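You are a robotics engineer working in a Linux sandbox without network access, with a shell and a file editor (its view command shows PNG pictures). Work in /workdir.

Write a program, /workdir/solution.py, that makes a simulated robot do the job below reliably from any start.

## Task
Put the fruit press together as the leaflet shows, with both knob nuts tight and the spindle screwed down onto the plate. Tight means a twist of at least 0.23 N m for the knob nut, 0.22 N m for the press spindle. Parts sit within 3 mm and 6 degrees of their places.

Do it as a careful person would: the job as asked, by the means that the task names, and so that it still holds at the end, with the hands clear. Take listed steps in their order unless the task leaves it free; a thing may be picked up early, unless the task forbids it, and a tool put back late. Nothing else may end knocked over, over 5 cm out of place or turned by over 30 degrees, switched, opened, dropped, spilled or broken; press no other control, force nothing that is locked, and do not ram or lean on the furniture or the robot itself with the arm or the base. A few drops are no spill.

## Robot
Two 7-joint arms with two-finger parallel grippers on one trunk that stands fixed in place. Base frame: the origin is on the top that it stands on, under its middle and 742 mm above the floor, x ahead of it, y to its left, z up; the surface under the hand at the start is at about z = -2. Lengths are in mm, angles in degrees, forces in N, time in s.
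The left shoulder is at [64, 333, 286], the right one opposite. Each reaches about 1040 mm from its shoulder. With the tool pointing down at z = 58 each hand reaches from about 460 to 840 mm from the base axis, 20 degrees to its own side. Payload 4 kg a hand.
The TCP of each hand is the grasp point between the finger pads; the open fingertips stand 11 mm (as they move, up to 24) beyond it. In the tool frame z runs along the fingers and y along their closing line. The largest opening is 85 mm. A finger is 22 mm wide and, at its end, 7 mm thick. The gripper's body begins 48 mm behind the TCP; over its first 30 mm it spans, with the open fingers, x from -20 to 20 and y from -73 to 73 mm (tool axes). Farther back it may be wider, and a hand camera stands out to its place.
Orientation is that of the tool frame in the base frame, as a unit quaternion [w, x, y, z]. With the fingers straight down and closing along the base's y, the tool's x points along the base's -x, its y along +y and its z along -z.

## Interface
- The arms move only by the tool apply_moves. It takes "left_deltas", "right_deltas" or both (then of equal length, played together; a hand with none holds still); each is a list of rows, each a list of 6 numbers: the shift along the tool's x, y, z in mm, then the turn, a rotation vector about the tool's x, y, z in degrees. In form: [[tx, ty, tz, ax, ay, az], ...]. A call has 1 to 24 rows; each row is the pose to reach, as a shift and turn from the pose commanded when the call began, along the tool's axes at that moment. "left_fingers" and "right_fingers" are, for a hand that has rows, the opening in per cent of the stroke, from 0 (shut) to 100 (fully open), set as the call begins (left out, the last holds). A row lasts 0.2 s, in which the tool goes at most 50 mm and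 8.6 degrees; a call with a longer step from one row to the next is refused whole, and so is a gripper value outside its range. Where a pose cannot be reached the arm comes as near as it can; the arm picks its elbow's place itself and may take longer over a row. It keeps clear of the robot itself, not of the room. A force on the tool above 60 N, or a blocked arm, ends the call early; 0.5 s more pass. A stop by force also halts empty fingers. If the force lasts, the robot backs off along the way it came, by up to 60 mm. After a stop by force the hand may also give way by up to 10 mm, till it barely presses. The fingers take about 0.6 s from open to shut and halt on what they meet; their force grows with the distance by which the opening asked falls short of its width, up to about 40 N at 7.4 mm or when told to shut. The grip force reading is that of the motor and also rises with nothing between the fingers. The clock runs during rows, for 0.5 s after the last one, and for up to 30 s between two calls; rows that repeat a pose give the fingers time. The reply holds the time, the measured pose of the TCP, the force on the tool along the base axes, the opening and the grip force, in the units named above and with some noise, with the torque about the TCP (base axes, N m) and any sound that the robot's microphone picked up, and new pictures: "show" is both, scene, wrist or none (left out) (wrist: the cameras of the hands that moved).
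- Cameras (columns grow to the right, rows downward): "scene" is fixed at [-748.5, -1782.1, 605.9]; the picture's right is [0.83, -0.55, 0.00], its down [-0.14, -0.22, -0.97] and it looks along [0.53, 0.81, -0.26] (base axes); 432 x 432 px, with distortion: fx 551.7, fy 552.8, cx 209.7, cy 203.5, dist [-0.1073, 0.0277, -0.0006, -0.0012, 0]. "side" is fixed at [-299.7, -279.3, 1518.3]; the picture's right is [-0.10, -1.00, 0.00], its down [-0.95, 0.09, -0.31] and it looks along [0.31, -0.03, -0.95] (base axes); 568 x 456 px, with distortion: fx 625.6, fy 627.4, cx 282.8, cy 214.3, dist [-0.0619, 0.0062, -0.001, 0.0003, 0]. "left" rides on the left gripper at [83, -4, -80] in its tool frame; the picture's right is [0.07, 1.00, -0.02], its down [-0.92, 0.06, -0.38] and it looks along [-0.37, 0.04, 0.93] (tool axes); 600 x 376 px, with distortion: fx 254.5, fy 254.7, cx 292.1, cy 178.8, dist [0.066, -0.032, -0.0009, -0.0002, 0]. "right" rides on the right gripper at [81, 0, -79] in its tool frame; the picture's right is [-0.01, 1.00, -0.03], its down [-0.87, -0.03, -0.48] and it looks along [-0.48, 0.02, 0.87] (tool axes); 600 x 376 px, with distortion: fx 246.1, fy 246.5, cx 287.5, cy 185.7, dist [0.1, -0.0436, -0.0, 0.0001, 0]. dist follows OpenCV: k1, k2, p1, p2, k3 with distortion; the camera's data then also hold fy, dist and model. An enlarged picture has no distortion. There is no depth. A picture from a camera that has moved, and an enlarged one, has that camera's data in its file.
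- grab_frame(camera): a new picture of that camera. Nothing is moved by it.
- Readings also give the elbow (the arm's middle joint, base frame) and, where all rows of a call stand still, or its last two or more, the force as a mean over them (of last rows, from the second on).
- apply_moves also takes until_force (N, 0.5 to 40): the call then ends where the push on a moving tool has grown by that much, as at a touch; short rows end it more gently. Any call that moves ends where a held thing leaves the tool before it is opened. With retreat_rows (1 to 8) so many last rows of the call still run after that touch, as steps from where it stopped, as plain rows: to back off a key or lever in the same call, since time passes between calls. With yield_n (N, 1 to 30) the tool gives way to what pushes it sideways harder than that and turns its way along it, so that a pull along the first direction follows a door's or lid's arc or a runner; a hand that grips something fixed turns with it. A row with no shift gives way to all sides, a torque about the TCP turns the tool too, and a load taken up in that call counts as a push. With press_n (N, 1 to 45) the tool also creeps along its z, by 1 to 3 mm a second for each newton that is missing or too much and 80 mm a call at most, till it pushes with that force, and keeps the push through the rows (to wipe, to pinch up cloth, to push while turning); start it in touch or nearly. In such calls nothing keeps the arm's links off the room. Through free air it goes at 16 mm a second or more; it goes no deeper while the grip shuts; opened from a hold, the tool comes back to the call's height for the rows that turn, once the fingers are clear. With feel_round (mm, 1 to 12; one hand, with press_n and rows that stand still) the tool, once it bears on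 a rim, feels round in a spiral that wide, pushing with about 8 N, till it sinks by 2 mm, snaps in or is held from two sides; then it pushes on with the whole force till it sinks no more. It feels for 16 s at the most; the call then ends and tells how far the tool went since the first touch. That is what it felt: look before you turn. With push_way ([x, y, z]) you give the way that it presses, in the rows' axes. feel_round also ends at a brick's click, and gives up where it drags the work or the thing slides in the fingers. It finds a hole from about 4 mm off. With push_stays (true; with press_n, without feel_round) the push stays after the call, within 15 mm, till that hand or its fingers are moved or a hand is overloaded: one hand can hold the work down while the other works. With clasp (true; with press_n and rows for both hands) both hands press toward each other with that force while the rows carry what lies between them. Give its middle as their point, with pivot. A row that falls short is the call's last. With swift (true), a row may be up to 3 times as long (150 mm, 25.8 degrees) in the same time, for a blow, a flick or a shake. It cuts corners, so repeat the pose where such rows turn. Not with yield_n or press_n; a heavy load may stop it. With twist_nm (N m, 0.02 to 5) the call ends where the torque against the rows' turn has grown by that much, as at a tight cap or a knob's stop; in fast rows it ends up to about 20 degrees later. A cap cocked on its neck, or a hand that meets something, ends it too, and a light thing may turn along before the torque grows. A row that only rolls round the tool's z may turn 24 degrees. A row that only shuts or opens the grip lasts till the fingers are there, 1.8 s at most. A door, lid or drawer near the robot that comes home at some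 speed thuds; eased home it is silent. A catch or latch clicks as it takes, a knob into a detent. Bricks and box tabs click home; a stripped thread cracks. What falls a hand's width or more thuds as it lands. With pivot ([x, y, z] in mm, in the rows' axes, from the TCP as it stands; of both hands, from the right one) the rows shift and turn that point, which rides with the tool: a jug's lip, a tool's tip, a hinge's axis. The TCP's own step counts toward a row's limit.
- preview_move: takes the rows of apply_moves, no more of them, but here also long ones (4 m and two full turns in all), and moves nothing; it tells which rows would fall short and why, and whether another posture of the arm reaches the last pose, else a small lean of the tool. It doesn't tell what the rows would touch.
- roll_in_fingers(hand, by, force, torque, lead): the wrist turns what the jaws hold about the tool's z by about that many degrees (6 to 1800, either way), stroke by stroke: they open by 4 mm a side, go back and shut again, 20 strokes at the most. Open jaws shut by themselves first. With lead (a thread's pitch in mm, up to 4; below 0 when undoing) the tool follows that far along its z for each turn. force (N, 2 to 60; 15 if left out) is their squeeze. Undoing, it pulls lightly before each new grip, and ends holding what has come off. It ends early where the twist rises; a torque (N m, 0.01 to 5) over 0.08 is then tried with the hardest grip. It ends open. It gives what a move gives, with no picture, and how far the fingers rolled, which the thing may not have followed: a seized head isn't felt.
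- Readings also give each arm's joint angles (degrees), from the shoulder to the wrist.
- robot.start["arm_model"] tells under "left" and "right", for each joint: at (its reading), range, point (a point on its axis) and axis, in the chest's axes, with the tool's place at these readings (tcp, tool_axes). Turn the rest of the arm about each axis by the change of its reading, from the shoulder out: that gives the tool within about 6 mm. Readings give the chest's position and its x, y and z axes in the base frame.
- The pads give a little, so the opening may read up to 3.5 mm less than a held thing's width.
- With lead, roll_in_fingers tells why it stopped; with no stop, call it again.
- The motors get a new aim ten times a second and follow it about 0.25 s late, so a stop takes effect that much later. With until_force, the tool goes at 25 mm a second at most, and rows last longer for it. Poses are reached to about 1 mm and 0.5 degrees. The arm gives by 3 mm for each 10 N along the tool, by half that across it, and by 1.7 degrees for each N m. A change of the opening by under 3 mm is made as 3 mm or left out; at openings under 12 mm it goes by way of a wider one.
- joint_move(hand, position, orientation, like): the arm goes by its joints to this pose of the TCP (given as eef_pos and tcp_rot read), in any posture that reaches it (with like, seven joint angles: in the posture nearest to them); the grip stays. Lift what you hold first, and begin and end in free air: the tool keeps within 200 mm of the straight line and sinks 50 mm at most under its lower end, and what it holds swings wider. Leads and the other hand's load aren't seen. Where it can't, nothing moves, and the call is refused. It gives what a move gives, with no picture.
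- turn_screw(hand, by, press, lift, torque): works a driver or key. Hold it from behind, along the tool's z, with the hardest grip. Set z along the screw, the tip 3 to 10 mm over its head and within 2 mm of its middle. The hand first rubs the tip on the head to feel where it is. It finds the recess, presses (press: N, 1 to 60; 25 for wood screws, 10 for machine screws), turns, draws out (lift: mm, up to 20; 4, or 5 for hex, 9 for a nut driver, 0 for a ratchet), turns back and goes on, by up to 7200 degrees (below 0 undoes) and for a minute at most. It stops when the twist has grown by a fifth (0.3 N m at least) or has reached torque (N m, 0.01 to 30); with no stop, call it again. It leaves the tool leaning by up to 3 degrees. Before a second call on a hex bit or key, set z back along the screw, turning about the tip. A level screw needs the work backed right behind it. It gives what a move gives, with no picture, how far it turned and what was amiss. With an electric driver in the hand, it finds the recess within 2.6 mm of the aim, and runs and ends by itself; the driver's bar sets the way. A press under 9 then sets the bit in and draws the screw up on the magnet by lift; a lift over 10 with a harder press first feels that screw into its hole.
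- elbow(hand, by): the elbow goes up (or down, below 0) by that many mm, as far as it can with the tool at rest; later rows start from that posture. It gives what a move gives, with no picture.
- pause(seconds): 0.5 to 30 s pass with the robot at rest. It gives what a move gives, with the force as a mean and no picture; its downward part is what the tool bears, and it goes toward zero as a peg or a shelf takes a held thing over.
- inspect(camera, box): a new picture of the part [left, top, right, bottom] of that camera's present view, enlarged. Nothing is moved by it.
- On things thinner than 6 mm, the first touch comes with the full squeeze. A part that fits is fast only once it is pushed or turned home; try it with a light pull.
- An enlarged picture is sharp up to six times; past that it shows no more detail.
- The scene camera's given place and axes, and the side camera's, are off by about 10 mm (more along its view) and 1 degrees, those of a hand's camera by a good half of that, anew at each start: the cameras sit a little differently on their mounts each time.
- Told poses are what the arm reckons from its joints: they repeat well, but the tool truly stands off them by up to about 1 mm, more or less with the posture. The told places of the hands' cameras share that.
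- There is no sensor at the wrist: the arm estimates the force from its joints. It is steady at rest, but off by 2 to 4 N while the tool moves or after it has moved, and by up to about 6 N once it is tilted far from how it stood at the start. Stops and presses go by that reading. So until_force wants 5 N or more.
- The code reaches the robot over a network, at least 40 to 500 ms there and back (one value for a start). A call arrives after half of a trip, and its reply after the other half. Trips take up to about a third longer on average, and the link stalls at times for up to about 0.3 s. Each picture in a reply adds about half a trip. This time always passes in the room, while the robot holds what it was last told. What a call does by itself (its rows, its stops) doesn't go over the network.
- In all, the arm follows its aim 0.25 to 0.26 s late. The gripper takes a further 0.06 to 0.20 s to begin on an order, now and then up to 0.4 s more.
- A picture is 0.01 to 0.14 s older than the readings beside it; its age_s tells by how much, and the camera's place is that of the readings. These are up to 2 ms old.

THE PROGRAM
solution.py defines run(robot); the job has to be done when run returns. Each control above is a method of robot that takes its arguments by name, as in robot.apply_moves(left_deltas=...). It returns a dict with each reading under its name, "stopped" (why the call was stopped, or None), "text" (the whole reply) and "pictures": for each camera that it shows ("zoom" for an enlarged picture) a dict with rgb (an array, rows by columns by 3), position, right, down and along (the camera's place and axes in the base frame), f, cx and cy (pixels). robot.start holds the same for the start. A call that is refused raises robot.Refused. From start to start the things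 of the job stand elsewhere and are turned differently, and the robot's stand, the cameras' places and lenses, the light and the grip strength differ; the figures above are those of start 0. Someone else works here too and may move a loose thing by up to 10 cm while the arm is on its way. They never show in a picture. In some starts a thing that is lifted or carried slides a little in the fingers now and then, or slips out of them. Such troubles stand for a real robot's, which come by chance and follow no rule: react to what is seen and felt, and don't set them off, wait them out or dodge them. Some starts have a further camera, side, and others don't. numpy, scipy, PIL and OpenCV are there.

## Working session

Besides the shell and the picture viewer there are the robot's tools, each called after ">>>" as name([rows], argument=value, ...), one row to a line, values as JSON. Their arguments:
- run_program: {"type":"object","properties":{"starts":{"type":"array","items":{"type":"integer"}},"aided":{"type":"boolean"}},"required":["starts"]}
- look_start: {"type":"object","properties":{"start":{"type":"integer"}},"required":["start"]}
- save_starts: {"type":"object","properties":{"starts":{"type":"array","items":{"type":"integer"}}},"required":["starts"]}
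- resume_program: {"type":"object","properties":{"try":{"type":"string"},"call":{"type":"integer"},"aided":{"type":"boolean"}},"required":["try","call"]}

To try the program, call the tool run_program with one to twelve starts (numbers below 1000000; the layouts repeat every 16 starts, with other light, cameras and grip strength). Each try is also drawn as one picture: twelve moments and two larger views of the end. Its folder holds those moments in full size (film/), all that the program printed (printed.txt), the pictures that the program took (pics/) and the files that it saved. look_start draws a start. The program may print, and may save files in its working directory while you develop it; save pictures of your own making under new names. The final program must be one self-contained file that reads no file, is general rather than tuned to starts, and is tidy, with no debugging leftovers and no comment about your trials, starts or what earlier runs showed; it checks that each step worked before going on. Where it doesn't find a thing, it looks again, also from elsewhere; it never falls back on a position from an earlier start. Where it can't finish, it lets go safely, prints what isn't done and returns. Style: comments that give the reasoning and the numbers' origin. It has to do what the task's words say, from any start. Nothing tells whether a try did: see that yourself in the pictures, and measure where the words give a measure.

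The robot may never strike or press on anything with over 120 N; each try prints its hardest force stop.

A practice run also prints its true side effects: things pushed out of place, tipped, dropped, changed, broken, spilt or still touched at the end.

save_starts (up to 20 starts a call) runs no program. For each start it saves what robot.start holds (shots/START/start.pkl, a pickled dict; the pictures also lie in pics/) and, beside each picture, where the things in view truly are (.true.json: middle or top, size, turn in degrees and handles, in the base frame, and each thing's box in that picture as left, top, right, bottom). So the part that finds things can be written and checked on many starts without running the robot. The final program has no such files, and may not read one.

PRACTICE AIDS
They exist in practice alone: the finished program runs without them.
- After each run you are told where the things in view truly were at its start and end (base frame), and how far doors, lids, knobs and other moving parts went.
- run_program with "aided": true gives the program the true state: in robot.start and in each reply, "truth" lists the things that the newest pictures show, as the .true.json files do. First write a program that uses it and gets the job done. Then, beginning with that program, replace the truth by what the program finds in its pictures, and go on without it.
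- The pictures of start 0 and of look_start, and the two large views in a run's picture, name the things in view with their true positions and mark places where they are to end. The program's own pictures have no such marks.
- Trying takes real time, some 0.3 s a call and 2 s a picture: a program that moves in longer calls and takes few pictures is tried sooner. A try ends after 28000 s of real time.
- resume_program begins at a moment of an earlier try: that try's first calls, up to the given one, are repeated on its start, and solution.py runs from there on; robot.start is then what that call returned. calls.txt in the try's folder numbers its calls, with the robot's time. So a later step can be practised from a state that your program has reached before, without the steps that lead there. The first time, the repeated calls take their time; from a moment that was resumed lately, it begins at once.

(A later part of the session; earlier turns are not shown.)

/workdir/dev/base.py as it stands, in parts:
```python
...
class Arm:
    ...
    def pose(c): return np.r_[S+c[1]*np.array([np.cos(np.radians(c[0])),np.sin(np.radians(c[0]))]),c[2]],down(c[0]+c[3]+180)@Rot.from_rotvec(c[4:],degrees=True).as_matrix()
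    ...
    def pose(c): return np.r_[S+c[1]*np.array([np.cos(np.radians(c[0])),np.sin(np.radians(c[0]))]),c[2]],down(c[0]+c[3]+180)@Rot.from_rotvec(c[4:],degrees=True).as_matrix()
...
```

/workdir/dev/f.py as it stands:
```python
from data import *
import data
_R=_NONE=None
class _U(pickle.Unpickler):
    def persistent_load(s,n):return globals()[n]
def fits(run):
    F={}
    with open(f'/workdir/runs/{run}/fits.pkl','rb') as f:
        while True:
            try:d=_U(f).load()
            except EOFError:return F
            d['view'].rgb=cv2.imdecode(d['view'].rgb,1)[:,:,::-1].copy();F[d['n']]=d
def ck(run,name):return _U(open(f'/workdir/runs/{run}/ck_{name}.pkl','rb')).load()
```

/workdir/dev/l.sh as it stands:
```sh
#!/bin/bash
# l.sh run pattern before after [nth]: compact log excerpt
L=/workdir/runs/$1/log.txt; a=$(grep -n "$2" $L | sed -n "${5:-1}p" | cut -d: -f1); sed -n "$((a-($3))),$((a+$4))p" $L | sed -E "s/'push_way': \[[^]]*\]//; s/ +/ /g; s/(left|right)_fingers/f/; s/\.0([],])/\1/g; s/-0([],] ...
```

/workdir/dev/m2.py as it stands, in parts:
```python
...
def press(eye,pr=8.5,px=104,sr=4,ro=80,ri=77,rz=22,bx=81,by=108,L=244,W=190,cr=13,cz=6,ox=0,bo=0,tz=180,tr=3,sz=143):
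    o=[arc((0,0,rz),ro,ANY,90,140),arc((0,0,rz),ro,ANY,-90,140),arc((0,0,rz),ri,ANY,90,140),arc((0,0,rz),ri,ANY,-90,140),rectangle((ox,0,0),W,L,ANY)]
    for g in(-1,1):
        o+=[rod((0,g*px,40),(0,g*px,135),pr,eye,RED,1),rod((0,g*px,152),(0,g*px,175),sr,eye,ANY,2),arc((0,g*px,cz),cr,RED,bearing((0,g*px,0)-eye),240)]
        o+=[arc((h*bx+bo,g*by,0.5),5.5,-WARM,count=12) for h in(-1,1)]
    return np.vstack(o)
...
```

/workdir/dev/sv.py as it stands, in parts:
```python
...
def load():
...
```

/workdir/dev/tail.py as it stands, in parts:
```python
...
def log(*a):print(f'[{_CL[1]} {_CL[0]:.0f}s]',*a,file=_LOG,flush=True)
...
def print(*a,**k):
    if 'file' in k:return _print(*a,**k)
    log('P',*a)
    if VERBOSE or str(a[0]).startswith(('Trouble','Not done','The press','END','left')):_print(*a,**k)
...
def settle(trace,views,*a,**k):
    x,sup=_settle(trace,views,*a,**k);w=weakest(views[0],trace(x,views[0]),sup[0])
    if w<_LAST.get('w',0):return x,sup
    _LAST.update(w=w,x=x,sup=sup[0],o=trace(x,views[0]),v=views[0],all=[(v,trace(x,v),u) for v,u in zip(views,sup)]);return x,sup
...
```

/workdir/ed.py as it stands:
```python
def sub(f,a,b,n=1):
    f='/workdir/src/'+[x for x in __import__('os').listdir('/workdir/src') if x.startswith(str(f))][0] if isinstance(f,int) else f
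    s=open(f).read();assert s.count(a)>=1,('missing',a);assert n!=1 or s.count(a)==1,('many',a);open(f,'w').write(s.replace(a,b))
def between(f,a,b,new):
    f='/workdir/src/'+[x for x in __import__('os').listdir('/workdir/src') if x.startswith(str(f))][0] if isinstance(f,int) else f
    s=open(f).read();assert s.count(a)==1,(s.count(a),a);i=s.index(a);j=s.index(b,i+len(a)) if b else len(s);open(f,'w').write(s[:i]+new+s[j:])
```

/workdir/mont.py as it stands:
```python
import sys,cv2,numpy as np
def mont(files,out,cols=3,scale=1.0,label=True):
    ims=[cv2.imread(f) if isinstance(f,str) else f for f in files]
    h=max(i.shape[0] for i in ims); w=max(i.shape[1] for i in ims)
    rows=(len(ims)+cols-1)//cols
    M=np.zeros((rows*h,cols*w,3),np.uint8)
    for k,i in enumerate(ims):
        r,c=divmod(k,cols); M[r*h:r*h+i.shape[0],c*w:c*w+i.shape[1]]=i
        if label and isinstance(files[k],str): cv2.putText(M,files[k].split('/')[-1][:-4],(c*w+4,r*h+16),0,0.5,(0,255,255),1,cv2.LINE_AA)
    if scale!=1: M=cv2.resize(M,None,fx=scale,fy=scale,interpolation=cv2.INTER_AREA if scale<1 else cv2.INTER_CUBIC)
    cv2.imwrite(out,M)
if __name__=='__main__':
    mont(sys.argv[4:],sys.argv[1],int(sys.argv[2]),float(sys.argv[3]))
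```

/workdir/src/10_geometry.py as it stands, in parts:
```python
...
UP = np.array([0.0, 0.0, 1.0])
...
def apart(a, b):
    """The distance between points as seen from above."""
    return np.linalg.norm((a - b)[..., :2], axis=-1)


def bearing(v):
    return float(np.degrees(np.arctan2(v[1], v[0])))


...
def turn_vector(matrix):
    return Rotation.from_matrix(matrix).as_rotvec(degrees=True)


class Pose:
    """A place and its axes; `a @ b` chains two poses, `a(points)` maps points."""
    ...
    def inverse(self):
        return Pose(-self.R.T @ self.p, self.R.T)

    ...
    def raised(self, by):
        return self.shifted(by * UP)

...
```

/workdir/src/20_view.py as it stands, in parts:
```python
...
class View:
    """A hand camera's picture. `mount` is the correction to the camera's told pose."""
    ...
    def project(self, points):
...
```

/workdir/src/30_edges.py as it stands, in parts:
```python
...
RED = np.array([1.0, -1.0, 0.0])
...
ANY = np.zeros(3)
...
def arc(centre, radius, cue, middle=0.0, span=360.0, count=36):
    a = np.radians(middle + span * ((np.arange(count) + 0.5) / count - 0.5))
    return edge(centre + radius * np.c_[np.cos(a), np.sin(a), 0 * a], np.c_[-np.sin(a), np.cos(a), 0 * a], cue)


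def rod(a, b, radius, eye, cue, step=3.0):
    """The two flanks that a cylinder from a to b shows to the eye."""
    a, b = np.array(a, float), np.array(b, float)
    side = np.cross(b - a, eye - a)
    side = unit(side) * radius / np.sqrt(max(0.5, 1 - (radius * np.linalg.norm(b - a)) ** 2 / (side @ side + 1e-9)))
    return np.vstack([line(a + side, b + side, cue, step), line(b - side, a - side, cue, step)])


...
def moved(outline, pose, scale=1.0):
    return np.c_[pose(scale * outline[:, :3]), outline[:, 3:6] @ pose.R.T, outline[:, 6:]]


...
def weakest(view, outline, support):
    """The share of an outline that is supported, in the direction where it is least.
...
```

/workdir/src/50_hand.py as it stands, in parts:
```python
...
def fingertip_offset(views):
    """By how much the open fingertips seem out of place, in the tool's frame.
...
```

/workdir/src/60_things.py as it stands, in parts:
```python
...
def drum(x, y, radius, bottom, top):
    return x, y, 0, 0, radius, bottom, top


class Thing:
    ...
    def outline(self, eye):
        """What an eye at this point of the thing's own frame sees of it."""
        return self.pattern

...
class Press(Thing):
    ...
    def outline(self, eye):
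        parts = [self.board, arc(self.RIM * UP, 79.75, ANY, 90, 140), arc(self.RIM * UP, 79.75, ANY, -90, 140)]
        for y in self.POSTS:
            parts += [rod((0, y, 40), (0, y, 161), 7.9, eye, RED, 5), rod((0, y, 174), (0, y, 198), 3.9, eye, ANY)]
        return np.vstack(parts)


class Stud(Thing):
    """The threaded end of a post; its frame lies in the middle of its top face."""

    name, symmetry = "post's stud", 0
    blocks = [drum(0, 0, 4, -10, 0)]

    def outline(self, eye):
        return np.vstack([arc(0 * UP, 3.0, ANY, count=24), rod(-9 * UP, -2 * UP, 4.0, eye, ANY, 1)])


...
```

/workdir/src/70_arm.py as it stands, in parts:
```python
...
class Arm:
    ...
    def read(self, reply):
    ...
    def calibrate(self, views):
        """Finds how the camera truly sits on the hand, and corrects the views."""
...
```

```bash
cd /workdir/dev && cat > t2.py <<'E'
from f import *
import re
for r in sorted(glob.glob('/workdir/runs/05[2-8]_start*')):
    n=os.path.basename(r)
    try:j=ck(n,'stavering')
    except Exception as e:continue
    L=open(r+'/log.txt').read()
    E=np.array([eval(m) for m in re.findall(r'fit \d+ (?:stave|stave ring|pressing plate|cross beam|knob nut) +0\.[6-9].*TRUE-fit (\[.*?\])',L)])
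    with open(r+'/fits.pkl','rb') as f:
        import f as ff
        T=[]
        for _ in range(12):T+=ff._U(f).load()['truth']
    ring=[t for t in T if t['name']=='stave ring'];beam=[t for t in T if t['name']=='cross beam']
    a=j.arms[0];s=[s.pose.p for s in j.studs]
    print(n,a.name[0],'mount',a.mount.p.round(1),turn_vector(a.mount.R).round(2),'table %.1f'%j.table,ring[0]['foot_top_z'][0],'scale %.3f %.3f'%(j.scale,max(ring[0]['size'])/170),'dz %.1f'%(s[0][2]-s[1][2]),'pz %.1f'%(j.press.pose.p[2]),'err',E.mean(0).round(1),E.std(0).round(1))
E
python3 t2.py
```

```text
057_start0 r mount [-7.1  1.9 -1.2] [-0.3  -0.97 -0.1 ] table -1.9 -2.0 scale 0.926 0.929 dz 0.1 pz -1.9 err [0.1 0.2 0.2] [0.3 0.4 0.4]
057_start11 r mount [-1.9 -1.1  5.5] [-0.16 -0.19 -0.2 ] table -7.6 -6.0 scale 0.930 0.929 dz 0.1 pz -6.6 err [-0.3 -0.1  0.8] [0.5 0.5 0.8]
057_start13 l mount [-3.2  0.2  0.3] [-0.25 -0.47 -0.44] table -2.8 -3.0 scale 0.945 0.947 dz -0.1 pz -2.8 err [ 0.2 -0.1  0.3] [0.3 0.4 0.4]
057_start15 r mount [ 1.4  0.8 -2.8] [-0.15  0.05 -0.63] table -5.4 -5.0 scale 0.992 0.994 dz -0.1 pz -4.9 err [0.2 0.3 0.2] [0.3 0.4 0.4]
057_start3 l mount [ 3.3 -3.6 10.3] [ 0.28 -0.26  0.04] table -3.3 -3.0 scale 0.978 0.976 dz 0.0 pz -3.3 err [-0.  -0.5  0.2] [0.4 0.3 0.4]
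057_start4 r mount [-0.  -5.8 -8. ] [-0.22  0.44 -0.19] table -0.3 -1.0 scale 0.954 0.953 dz 0.2 pz -0.5 err [-0.1  0.1  0. ] [0.3 0.3 0.3]
057_start5 r mount [-4.6  2.1 -2.1] [-0.21 -0.31  0.39] table -7.3 -8.0 scale 0.962 0.959 dz -0.0 pz -8.7 err [-0.3  0.7  0. ] [0.5 0.5 0.8]
058_start16 r mount [-7.5  4.5  6.9] [ 0.26 -0.65  0.3 ] table -2.4 -2.0 scale 0.928 0.929 dz 0.1 pz -2.5 err [-0.3  0.4  0.8] [0.4 0.5 0.4]
058_start17 l mount [-4.2  1.8 -0.6] [0.21 0.02 0.13] table -3.2 -2.0 scale 0.997 1.000 dz -0.1 pz -2.7 err [0.2 0.1 0.2] [0.3 0.4 0.4]
058_start20 r mount [ 1.4  3.  10.1] [0.05 0.45 0.25] table -4.3 -1.0 scale 0.959 0.953 dz -0.1 pz -2.1 err [-0.  -0.5  1.5] [0.8 0.6 1.4]
058_start22 l mount [ 2.7 -0.9  0.9] [ 0.24 -0.98 -0.75] table -11.3 -10.0 scale 0.946 0.947 dz -0.0 pz -10.4 err [-0.2  0.3  0.6] [0.6 0.4 0.7]
058_start24 r mount [-6.8 -2.1  7.9] [-0.17 -0.11  0.31] table -7.8 -8.0 scale 0.922 0.924 dz -0.0 pz -7.7 err [-0.4  0.3  0.3] [0.4 0.3 0.4]
058_start25 r mount [-1.6 -3.2 -9. ] [-0.15 -0.43  0.24] table -10.1 -9.0 scale 0.979 0.976 dz -0.2 pz -9.2 err [ 0.2 -0.3  0.9] [0.6 0.5 0.3]
058_start28 r mount [ 3.4 -0.3 -0.1] [ 0.1  -0.09 -0.38] table -7.4 -2.0 scale 0.968 0.959 dz 3.0 pz -6.5 err [ 1.7 -0.1  3.8] [0.7 2.2 1.3]
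```

```bash
cd /workdir/dev && cat ../runs/058_start28/pics/006_right.json | tr -d ' \n' | head -c 700; echo; ls ../runs/058_start28/pics/*.png | head -48 | xargs -n1 basename | tr '\n' ' '; for r in ../runs/0[45]*; do echo -n "$(basename $r):$(ls $r/pics 2>/dev/null| grep -c 'right.png') "; done; python3 ../mont.py ../v/a.png 4 0.6 $(ls ../runs/058_start28/pics/0[0-2]*_right.png | sed -n 3,18p)
```

```text
{"position":[305.8,-281.6,474.3],"right":[0.64,0.7684,0.0056],"down":[0.679,-0.5688,0.4642],"along":[0.3598,-0.2933,-0.8858],"f":270.1,"cx":301.4,"cy":199.3,"fy":269.9,"dist":[0.1,-0.0311,0.0,-0.0002,0],"model":"radial","age_s":0.105}
000_left.png 000_right.png 000_scene.png 000_side.png 001_left.png 001_right.png 006_left.png 006_right.png 007_left.png 007_right.png 009_left.png 009_right.png 010_left.png 010_right.png 011_left.png 011_right.png 013_left.png 013_right.png 014_left.png 014_right.png 015_left.png 015_right.png 020_left.png 020_right.png 021_left.png 021_right.png 022_left.png 022_right.png 024_left.png 024_right.png 025_left.png 025_right.png 026_left.png 026_right.png 028_left.png 028_right.png 029_left.png 029_right.png 035_right.png 037_right.png 038_right.png 043_zoom.png 046_zoom.png 050_zoom.png 053_zoom.png 057_zoom.png 060_zoom.png 062_zoom.png 040_start2:0 041_start2:0 042_start2:0 043_start2:0 044_start2:0 045_start2:0 046_start0:23 046_start1:18 046_start3:18 046_start4:22 046_start5:32 046_start6:18 046_start7:25 046_start8:22 047_start0:6 048_start0:25 049_start12:22 049_start8:24 049_start9:23 050_start8:17 051_start10:25 051_start11:22 051_start13:18 051_start14:22 051_start15:22 051_start2:18 051_start7:22 052_start13:0 053_start10:5 054_start10:7 055_start10:5 056_start10:5 057_start0:22 057_start11:24 057_start13:18 057_start15:22 057_start3:18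 057_start4:22 057_start5:22 058_start16:23 058_start17:18 058_start20:22 058_start22:18 058_start24:22 058_start25:22 058_start28:24 
```

View /workdir/v/a.png

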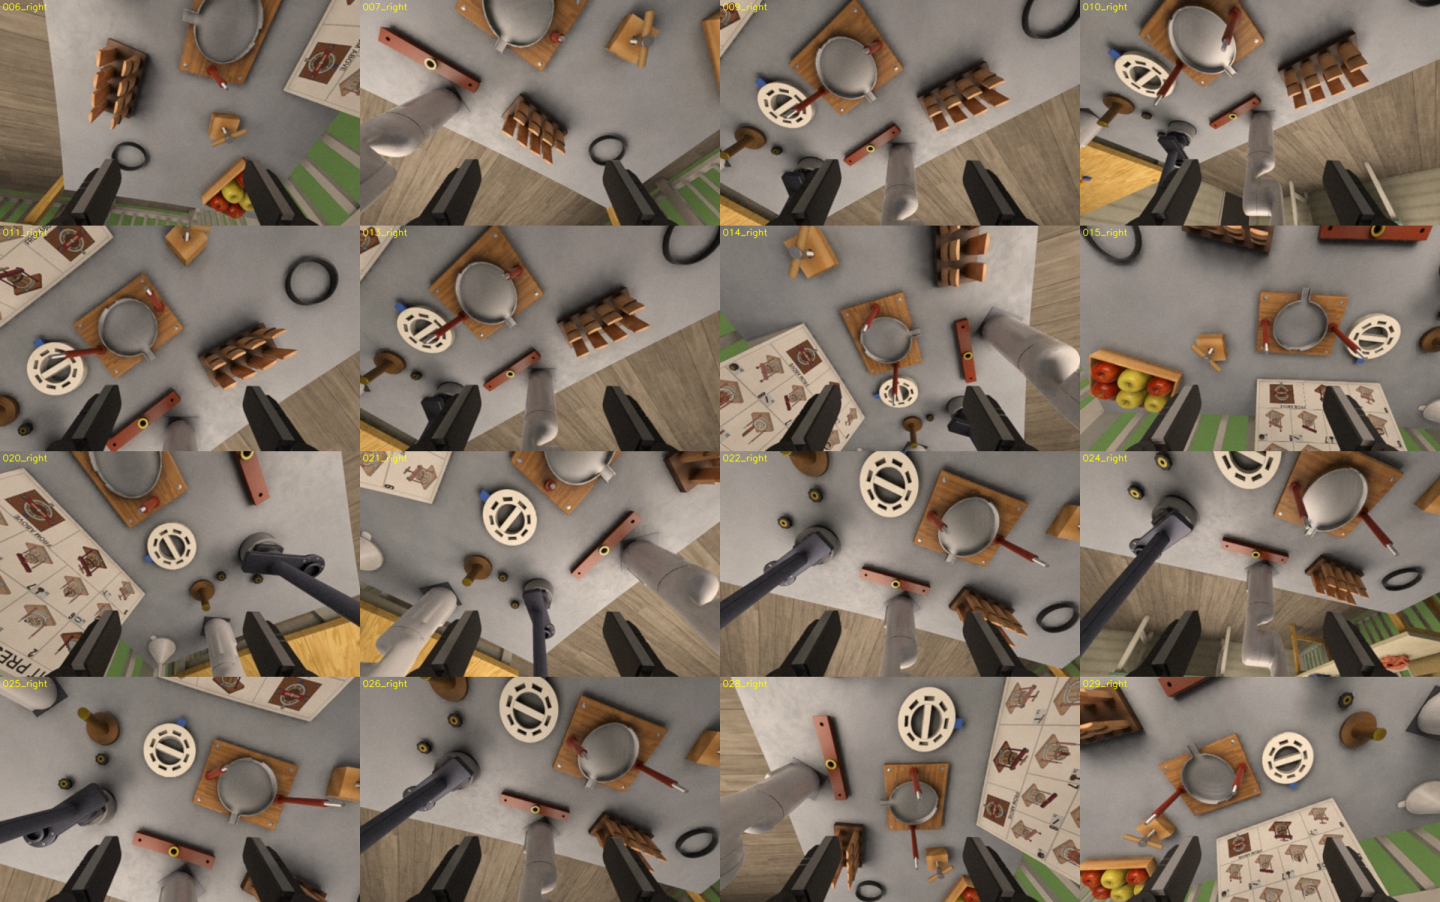

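```bash
cd /workdir/dev && cat > cal.py <<'E'
from f import *
def survey(run,name):
    j=ck(run,'stavering');arm=[a for a in j.arms if a.name==name][0]
    rel=arm.first.told.inverse()@arm.first.tool;V=[]
    fs=[f for f in sorted(glob.glob(f'/workdir/runs/{run}/pics/*_{name}.png')) if os.path.exists(f.replace(name,'left' if name=='right' else 'right'))][2:18]
    for f in fs:
        d=json.load(open(f[:-3]+'json'));d['rgb']=cv2.imread(f)[:,:,::-1].copy();v=View(d,Pose(),Pose());v.tool=v.told@rel;v.file=f;v.age=d['age_s'];V.append(v)
    return j,arm,V
RUNS=[os.path.basename(r) for r in sorted(glob.glob('/workdir/runs/0[4-9]*_start*')) if len(glob.glob(r+'/pics/*_left.png'))>=18 and os.path.exists(r+'/ck_stavering.pkl') and int(os.path.basename(r)[:3])>=46]
E
cat > t3.py <<'E'
from cal import *
for r in RUNS[-9:]:
    for k in (0,1):
        name=ck(r,'stavering').arms[k].name
        j,arm,V=survey(r,name)
        m,n=calibrate(V)
        for v in V:v.eye=v.told@m
        o=fingertip_offset(V)
        print(r,name[0],m.p,turn_vector(m.R),n,'tip',o,'final',arm.mount.p,flush=True)
E
python3 t3.py
```

```text
057_start4 r [-0.23 -5.99 -7.83] [-0.23  0.44 -0.19] 3605 tip [ 0.06 -0.26  0.07] final [-0.04 -5.77 -7.97]
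057_start4 l [0.21 1.61 8.37] [ 0.28 -0.04 -0.1 ] 1269 tip [-0.4  -0.2   2.32] final [0.21 1.89 6.  ]
057_start5 r [-4.15  1.68 -1.58] [-0.21 -0.31  0.39] 2515 tip [-0.28  0.07  0.76] final [-4.57  2.06 -2.15]
057_start5 l [ 0.99  0.46 -1.03] [-0.05 -0.01 -0.36] 2126 tip [ 0.01 -0.32 -0.12] final [ 1.35  0.4  -1.04]
058_start16 r [-7.5   4.44  7.74] [ 0.26 -0.65  0.3 ] 4581 tip [ 0.04 -0.04  0.59] final [-7.51  4.54  6.87]
058_start16 l [2.57 0.91 4.1 ] [ 0.04  0.31 -0.2 ] 1426 tip [ 0.25 -0.67  0.28] final [3.08 1.18 4.05]
058_start17 l [-3.54  1.68 -0.3 ] [0.21 0.02 0.13] 1928 tip [0.22 0.28 0.37] final [-4.16  1.81 -0.63]
058_start17 r [-1.94 -2.29  5.48] [-0.04 -0.35  0.33] 801 tip [-0.41 -0.22  1.34] final [-1.85 -2.28  4.  ]
058_start20 r [ 0.8   3.47 10.1 ] [0.05 0.44 0.25] 3087 tip [-0.09 -0.46 -0.34] final [ 1.38  3.03 10.14]
058_start20 l [ 0.4   0.83 10.69] [-0.65  0.09  0.13] 856 tip [ 0.41 -3.42  0.06] final [ 3.88  0.94 10.88]
058_start22 l [ 2.46 -0.85  0.88] [ 0.24 -0.98 -0.75] 2740 tip [-0.05 -0.24  0.29] final [ 2.65 -0.9   0.89]
058_start22 r [-0.77 -2.76  7.88] [-0.15  0.35 -0.  ] 676 tip [-0.11 -0.37 -0.49] final [-0.26 -2.9   8.19]
058_start24 r [-7.87 -1.71  7.29] [-0.17 -0.11  0.32] 2588 tip [-0.14 -0.93 -0.94] final [-6.83 -2.08  7.86]
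058_start24 l [-2.5  -1.21 -1.18] [0.07 0.05 0.01] 2227 tip [ 0.03  0.14 -0.72] final [-2.3  -1.44 -0.4 ]
058_start25 r [-1.51 -3.19 -8.45] [-0.15 -0.43  0.24] 2320 tip [-0.17  0.24  0.51] final [-1.61 -3.2  -8.97]
058_start25 l [-2.11 -0.83  7.31] [-0.77 -0.43 -0.33] 1918 tip [-0.78  0.83  0.24] final [-2.73 -1.32  6.6 ]
058_start28 r [ 2.85 -0.56  1.33] [ 0.1  -0.09 -0.38] 2500 tip [-0.46 -0.78  1.31] final [ 3.37 -0.34 -0.08]
058_start28 l [ 2.36 -2.11 10.96] [-0.47 -0.47 -0.02] 3432 tip [-0.11  0.11  2.09] final [ 2.31 -1.22  9.  ]
```

```bash
cd /workdir && python3 mont.py v/a.png 3 0.8 runs/058_start28/f00{1,2,3,4,5,6}.jpg; dev/l.sh 058_start28 "fit 1 " 0 13 | cut -c1-150
```

```text
[31] fit 1 press base 0.72 380 x [ 0.25 -0.5 0.01 0. 0. 0.51] at [ 368.5 -190.26 -7.42] yaw 36.5 lean 0.0 
[32] joint r -> [427.6,-270.9,222.6] F [-1.3,0.3,1.8] Tz 0.01 op 85.3 0.2 
[33] r (2,[0,0,0,0,0,0]) {f: 100.0} -> [428,-270.8,223.2] F [-1,-0.3,1.3] Tz -0.01 op 85.3 0.1 
[35] joint r -> [428,-270.7,222.7] F [-1.8,0.6,0.7] Tz -0.04 op 85.3 0.0 
[36] r (2,[0,0,0,0,0,0]) {f: 100.0} -> [428.1,-270.8,222.8] F [-1.8,0.6,0.7] Tz 0.0 op 85.3 0.1 
[37] pin 3 posts stud [0.71 0.69] x [0.08 0.69 2.42 0.1 0.2 ] at [ 427.9 -269.72 190.58]
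[38] joint r -> [309.2,-109.9,223.2] F [0.1,0.1,0.6] Tz 0.04 op 85.3 0.0 
[39] r (2,[0,0,0,0,0,0]) {f: 100.0} -> [309.1,-109.8,223.1] F [-0.2,-0.2,0.7] Tz 0.01 op 85.3 0.0 
[41] joint r -> [309.2,-109.8,223.2] F [-0.7,-0.2,0.8] Tz 0.11 op 85.3 0.0 
[42] r (2,[0,0,0,0,0,0]) {f: 100.0} -> [309.1,-109.7,223.2] F [-0.7,-0.3,0.8] Tz 0.11 op 85.3 0.0 
[43] pin 5 posts stud [0.85 0.58] x [-0.9 0.84 -0.58 0.1 0.05] at [ 308.27 -109.27 187.57]
[43] P studs [ 427.9 -269.72 190.58] [ 308.27 -109.27 187.57] 0.7194900102464317 -7.431503375697889 0.9681861784033196
[43] CHECKPOINT stavering 43
[43] STEP the stave ring
```

View /workdir/v/a.png

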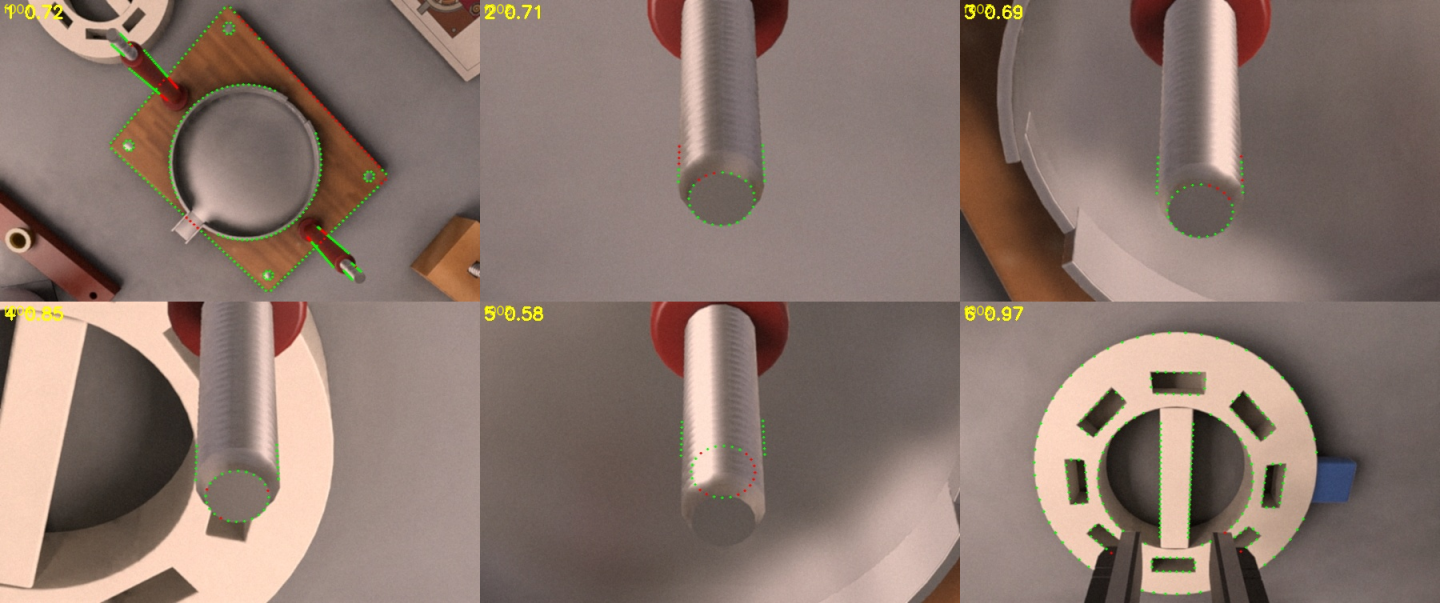

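```bash
cd /workdir/dev && cat > t2.py <<'E'
from cal import *
import f as ff
D={'stave ring':(170,148),'cross beam':(244,),'stave':(118,),'stave rack':(210,100),'pressing plate':(103,88),'press spindle':(110,96)}
for n in RUNS:
    j=ck(n,'stavering')
    with open(f'/workdir/runs/{n}/fits.pkl','rb') as f:
        T=[]
        for _ in range(25):T+=ff._U(f).load()['truth']
    lo,hi=0,2
    for t in T:
        for d,s in zip(D.get(t['name'],()),sorted(t['size'])[::-1]):
            if t['tilt']==0 and abs(s/d-j.scale)<0.02:lo=max(lo,(s-.5)/d);hi=min(hi,(s+.5)/d)
    tz=np.median([t['foot_top_z'][0] for t in T if t['name'] in('cross beam','stave rack','pressing plate')])
    s=[s.pose.p for s in j.studs];sc=apart(s[0],s[1])/206;m=(lo+hi)/2
    print(n,'true %.4f+-%.4f'%(m,(hi-lo)/2),'survey %.4f studs %.4f'%(j.scale-m,sc-m),' table: survey %.1f studs %.1f'%(j.table-tz,(s[0][2]+s[1][2])/2-202*sc-tz),'dz %.1f'%(s[0][2]-s[1][2]))
E
python3 t2.py; cd ..; grep -n "stave ring" runs/058_start28/log.txt | tail -4 | cut -c1-170;  python3 mont.py v/a.png 3 0.8 runs/058_start28/f16{6,7,8}.jpg
```

```text
046_start0 true 0.9276+-0.0004 survey -0.0029 studs -0.0008  table: survey 0.6 studs 0.1 dz -0.1
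046_start1 true 0.9973+-0.0003 survey -0.0001 studs -0.0004  table: survey -1.5 studs -0.7 dz -0.1
046_start3 true 0.9787+-0.0001 survey -0.0014 studs -0.0001  table: survey 0.4 studs -0.2 dz -0.2
046_start4 true 0.9541+-0.0007 survey -0.0011 studs -0.0011  table: survey 0.8 studs 0.7 dz 0.1
046_start5 true 0.9606+-0.0004 survey 0.0018 studs 0.0014  table: survey 0.7 studs -0.9 dz -0.5
046_start6 true 0.9459+-0.0007 survey 0.0016 studs 0.0005  table: survey -0.1 studs -0.0 dz -0.1
046_start7 true 0.9477+-0.0011 survey -0.0001 studs -0.0003  table: survey -0.5 studs 0.3 dz 0.2
046_start8 true 0.9235+-0.0007 survey -0.0016 studs 0.0014  table: survey -0.2 studs 0.1 dz 0.0
049_start12 true 0.9606+-0.0004 survey 0.0054 studs 0.0039  table: survey -2.8 studs -2.1 dz 1.1
049_start8 true 0.9235+-0.0007 survey -0.0013 studs 0.0014  table: survey -0.5 studs -0.1 dz -0.0
049_start9 true 0.9760+-0.0003 survey 0.0003 studs -0.0006  table: survey 0.3 studs 0.5 dz 0.0
051_start10 true 0.9361+-0.0003 survey -0.0003 studs 0.0003  table: survey -0.4 studs -0.6 dz -0.2
051_start11 true 0.9276+-0.0004 survey 0.0023 studs 0.0010  table: survey -0.9 studs 0.0 dz -0.1
486:[459 768s]   fit 162 stave ring  0.30 65 x [-1.26 -0.83 -0.6   0.    0.    1.39] at [ 366.9  -190.47   19.17] yaw 37.8 lean 0.0  TRUE-fit [1.7, 1.9, 3.7] tilt 0
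499:[475 785s]   fit 168 stave ring  0.30 67 x [-0.4  -1.26 -0.56  0.    0.    1.54] at [ 367.85 -190.31   19.22] yaw 38.0 lean 0.0  TRUE-fit [0.8, 1.8, 3.6] tilt 0
512:[491 801s]   fit 174 stave ring  0.34 65 x [-0.56 -0.78 -0.62  0.    0.    1.53] at [ 367.44 -190.02   19.16] yaw 38.0 lean 0.0  TRUE-fit [1.2, 1.5, 3.7] tilt 0
519:[495 805s] end stave ring [0.98 0.68 4.19] 0Traceback (most recent call last):
  File "/workdir/dev/t2.py", line 8, in <module>
    for _ in range(25):T+=ff._U(f).load()['truth']
                          ~~~~~~~~~~~~~^^
EOFError: Ran out of input
```

View /workdir/v/a.png

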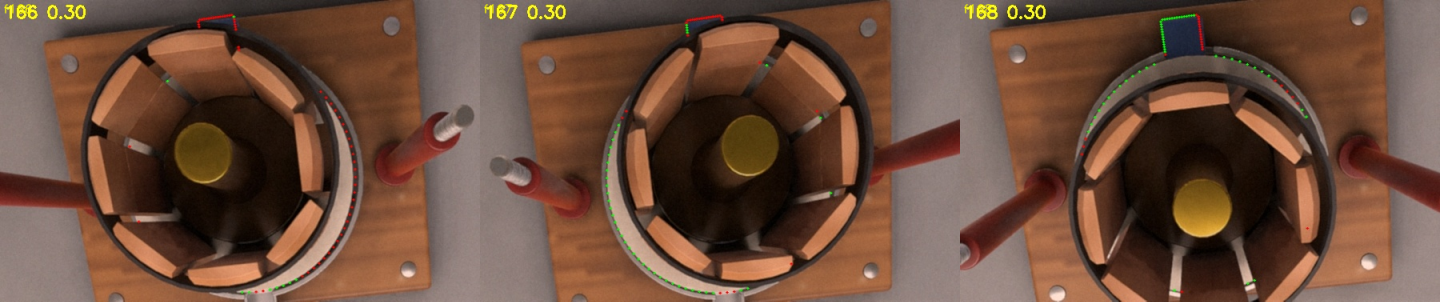

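```bash
cd /workdir/dev && cat > pins.py <<'E'
from cal import *
import f as ff
def pins():
    out=[]
    for n in RUNS:
        P=[]
        with open(f'/workdir/runs/{n}/fits.pkl','rb') as f:
            for _ in range(8):
                try:d=ff._U(f).load()
                except EOFError:break
                if d.get('pin'):d['view'].rgb=cv2.imdecode(d['view'].rgb,1)[:,:,::-1].copy();P.append(d)
        out+=[(n,P[i:i+2]) for i in (0,2) if len(P)>=4]
    return out
E
cat > t3.py <<'E'
from pins import *
A=pins();print(len(A));ims=[]
for n,P in A[::5][:12]:
    d=P[0];v=d['view'];s=d['thing'].scale;im=v.rgb[:,:,::-1].copy()
    for r,z,c in ((8,-35,(0,255,0)),(7,-34,(255,255,0))):
        o=moved(arc(z*UP,r,ANY,count=40),d['pose'],s)
        for p in v.project(o[:,:3]):cv2.circle(im,tuple(np.round(p*16).astype(int).tolist()),16,c,-1,cv2.LINE_AA,4)
    ims.append(im[:,150:450])
cv2.imwrite('../v/a.png',np.vstack([np.hstack(ims[:5]),np.hstack(ims[5:10])]))
for n,P in A:
    res=[]
    for z in (0,-9,-6,-3,3,6):
        S={d['view']:(moved(d['thing'].outline(d['pose'].inverse()(d['view'].eye.p)/d['thing'].scale),d['pose'].raised(z),d['thing'].scale),g) for d,g in zip(P,(1,-1))}
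        tr=lambda x,v:moved(S[v][0],Pose(x[:3]+S[v][1]*np.r_[x[3:],0]))
        x,su=settle(tr,list(S),(2,2,2,.4,.4),5)
        res.append((x[2]+z,np.mean([weakest(v,tr(x,v),u) for v,u in zip(S,su)])))
    good=max(s for z,s in res if abs(z-res[0][0])<.6);bad=[(round(z,1),round(s,2)) for z,s in res if abs(z-res[0][0])>=.6]
    if bad and max(s for _,s in bad)>good-.2:print(n,round(good,2),np.array(bad).tolist())
E
python3 t3.py
```

```text
64
046_start0 0.79 [[-8.7, 0.59], [-6.9, 0.51], [3.9, 0.53]]
046_start0 0.77 [[-9.3, 0.52], [-4.2, 0.7], [3.7, 0.7]]
046_start1 0.65 [[-8.8, 0.63], [-7.7, 0.6], [4.0, 0.31]]
046_start1 0.82 [[-9.0, 0.69], [-7.7, 0.65], [3.8, 0.61]]
046_start3 0.9 [[-9.2, 0.76], [-8.4, 0.73], [4.2, 0.6]]
046_start3 0.89 [[-8.8, 0.6], [-3.9, 0.73], [7.1, 0.11]]
046_start4 0.74 [[-8.4, 0.67], [-7.4, 0.75], [3.7, 0.48]]
046_start4 0.83 [[-7.7, 0.73], [-7.2, 0.74], [-2.0, 0.63], [6.5, 0.29]]
046_start5 0.78 [[-8.4, 0.69], [-4.1, 0.79], [4.3, 0.49]]
046_start6 0.84 [[-9.1, 0.68], [-4.5, 0.79], [4.3, 0.54]]
046_start7 0.91 [[-8.8, 0.69], [-3.9, 0.76]]
046_start8 0.7 [[-7.8, 0.36], [-3.9, 0.62], [-1.2, 0.64], [3.7, 0.67]]
049_start12 0.79 [[-8.4, 0.62], [-7.0, 0.47], [4.2, 0.46]]
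049_start12 0.62 [[-8.6, 0.58], [-4.6, 0.71], [-2.7, 0.74], [1.6, 0.55], [5.5, 0.38]]
049_start8 0.7 [[-8.1, 0.39], [-4.0, 0.62], [-1.2, 0.64], [3.6, 0.68]]
049_start9 0.81 [[-8.8, 0.65], [-4.1, 0.68], [4.3, 0.62]]
051_start10 0.85 [[-9.7, 0.7], [-8.0, 0.64]]
051_start10 0.93 [[-9.5, 0.62], [-3.9, 0.81], [7.3, 0.37]]
051_start13 0.75 [[-9.0, 0.59], [-7.5, 0.48], [3.9, 0.6]]
051_start14 0.84 [[-8.7, 0.77], [-7.8, 0.81], [6.6, 0.3]]
051_start14 0.8 [[-8.9, 0.66], [-7.2, 0.7], [6.5, 0.31]]
051_start15 0.77 [[-9.1, 0.55], [-4.6, 0.67], [0.7, 0.67]]
051_start2 0.79 [[-8.4, 0.61], [-6.5, 0.58], [4.5, 0.41]]
051_start2 0.78 [[-9.2, 0.7], [-4.1, 0.74], [5.5, 0.41]]
051_start7 0.93 [[-8.8, 0.64], [-3.9, 0.83], [1.5, 0.58]]
057_start0 0.73 [[-8.1, 0.55], [-7.0, 0.56], [3.9, 0.56]]
057_start0 0.76 [[-9.4, 0.57], [-5.2, 0.78], [3.8, 0.69]]
057_start13 0.75 [[-9.2, 0.7], [-7.2, 0.59], [7.1, 0.26]]
057_start13 0.81 [[-9.0, 0.58], [-8.3, 0.61], [3.8, 0.6]]
057_start15 0.69 [[-9.0, 0.51], [-4.6, 0.65]]
057_start3 0.87 [[-8.9, 0.79], [-8.3, 0.73], [3.8, 0.59]]
057_start3 0.86 [[-8.3, 0.71], [-4.0, 0.75], [7.1, 0.14]]
057_start4 0.76 [[-8.6, 0.67], [-7.4, 0.77], [3.7, 0.51]]
057_start4 0.87 [[-7.3, 0.75], [-6.7, 0.7], [6.9, 0.27]]
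057_start5 0.78 [[-8.2, 0.67], [-4.0, 0.76], [4.2, 0.48]]
058_start17 0.92 [[-8.9, 0.73], [-7.7, 0.58]]
058_start17 0.87 [[-9.4, 0.7], [-4.6, 0.68], [4.4, 0.5]]
058_start20 0.76 [[-8.3, 0.72], [-7.4, 0.7], [-1.5, 0.62], [5.5, 0.26]]
058_start22 0.91 [[-8.3, 0.7], [-7.4, 0.71], [-1.6, 0.68], [3.7, 0.57]]
058_start22 0.83 [[-8.0, 0.73], [-7.5, 0.7], [-3.4, 0.73], [7.5, 0.19]]
058_start28 0.76 [[-10.6, 0.67], [-5.0, 0.52], [4.0, 0.44]]
058_start28 0.73 [[-9.2, 0.56], [-6.0, 0.56], [-1.4, 0.69], [2.1, 0.63], [3.7, 0.73]]
```

View /workdir/v/a.png

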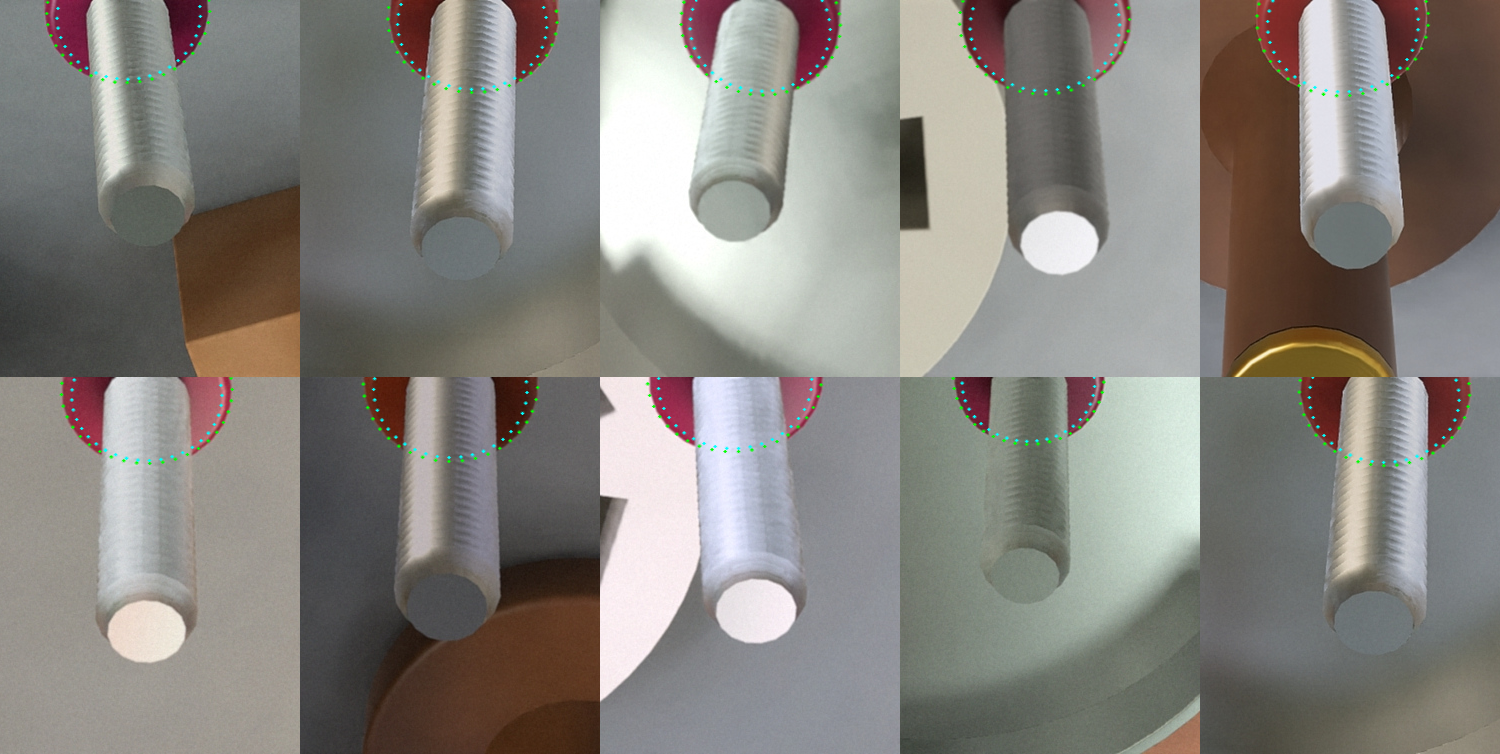

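```bash
cd /workdir && sed -n 1,32p src/30_edges.py && python3 - <<'E'
from ed import *
sub(60,'''    blocks = [drum(0, 0, 4, -10, 0)]

    def outline(self, eye):
        return np.vstack([arc(0 * UP, 3.0, ANY, count=24), rod(-9 * UP, -2 * UP, 4.0, eye, ANY, 1)])
''','''    blocks = [drum(0, 0, 4, -20, 0)]

    def outline(self, eye):
        """The thread's ridges could pass for the top face's rim; the post's red shoulder can't."""
        return np.vstack([arc(0 * UP, 3.0, ANY, count=24), rod(-9 * UP, -2 * UP, 4.0, eye, ANY, 1),
                          *[arc(-35 * UP, 7.9, RED, bearing(eye) + side, 56, 14) for side in (-118, 118)]])
''')
E
cd dev; cat > t3.py <<'E'
from pins import *
A=pins();Z=[];M=[]
rng=np.random.default_rng(0)
for n,P in A:
    res=[]
    for z in (0,-9,-6,-3,3,6):
        S={d['view']:(moved(d['thing'].outline(d['pose'].inverse()(d['view'].eye.p)/d['thing'].scale),d['pose'].raised(z),d['thing'].scale),g) for d,g in zip(P,(1,-1))}
        tr=lambda x,v:moved(S[v][0],Pose(x[:3]+S[v][1]*np.r_[x[3:],0]))
        x,su=settle(tr,list(S),(2,2,4,.4,.4),5)
        res.append((x[2]+z,np.mean([weakest(v,tr(x,v),u) for v,u in zip(S,su)]),*x[:2]))
    b=max(res,key=lambda r:r[1]);Z.append(b);M.append([abs(r[0]-b[0])<.6 for r in res])
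    bad=[(round(z,1),round(s,2)) for z,s,*_ in res if abs(z-b[0])>=.6]
    if abs(b[0])>.5 or bad and max(s for _,s in bad)>b[1]-.25:print(n,np.array(b),np.array(bad).tolist())
Z=np.array(Z);print(np.median(Z,0),Z.std(0),Z[:,1].min(),np.mean(M,0))
E
python3 t3.py
```

```text
# ------------------------------------------------------------------------------ outlines
# An outline is an array with one row for each sample: its point, its direction and a cue.
# The inside lies to the left of the direction, and the cue holds the weights of red, green
# and blue by which the inside exceeds the outside. Differences survive any colour cast.

BRIGHT = np.array([0.4, 0.4, 0.4])
DARK = -BRIGHT
WARM = np.array([1.0, 0.0, -1.0])
RED = np.array([1.0, -1.0, 0.0])
YELLOW = np.array([0.0, 1.0, -1.0])
ANY = np.zeros(3)


def edge(points, directions, cue):
    return np.c_[points, unit(directions), np.tile(cue, (len(points), 1))]


def line(a, b, cue, step=3.0):
    a, b = np.array(a, float), np.array(b, float)
    count = max(2, int(round(np.linalg.norm(b - a) / step)))
    share = (np.arange(count)[:, None] + 0.75) / (count + 0.5)
    return edge(a + share * (b - a), np.tile(b - a, (count, 1)), cue)


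def polygon(corners, cue, step=3.0):
    corners = np.array(corners, float)
    return np.vstack([line(a, b, cue, step) for a, b in zip(corners, np.roll(corners, -1, 0))])


def rectangle(centre, length, width, cue, yaw=0.0, step=3.0):
    corners = np.array([(1, 1, 0), (-1, 1, 0), (-1, -1, 0), (1, -1, 0)]) * (length / 2, width / 2, 0)
    return polygon(upright(centre, yaw)(corners), cue, step)
046_start1 [ 0.12  0.77 -0.06 -0.05] [[-3.8, 0.63]]
046_start1 [ 0.08  0.89 -0.01 -0.02] [[-4.0, 0.67]]
046_start3 [ 0.15  0.92 -0.03  0.02] [[-4.1, 0.67]]
046_start3 [ 0.25  0.86 -0.03  0.06] [[-4.1, 0.65]]
049_start12 [ 1.41  0.74  0.69 -0.74] [[-2.6, 0.62]]
051_start10 [ 0.18  0.91 -0.06  0.05] [[-1.0, 0.66]]
051_start7 [ 0.24  0.93 -0.06 -0.01] [[-3.7, 0.71]]
058_start20 [ 0.49  0.82 -0.07 -0.  ] [[-3.6, 0.6]]
058_start28 [ 3.55  0.86  1.91 -2.  ] [[-2.1, 0.6], [-1.8, 0.58], [0.0, 0.62], [8.1, 0.5]]
[ 0.16  0.89 -0.03 -0.  ] [0.47 0.05 0.26 0.27] 0.7427646152541447 [1.   0.58 0.98 0.98 1.   0.98]
```

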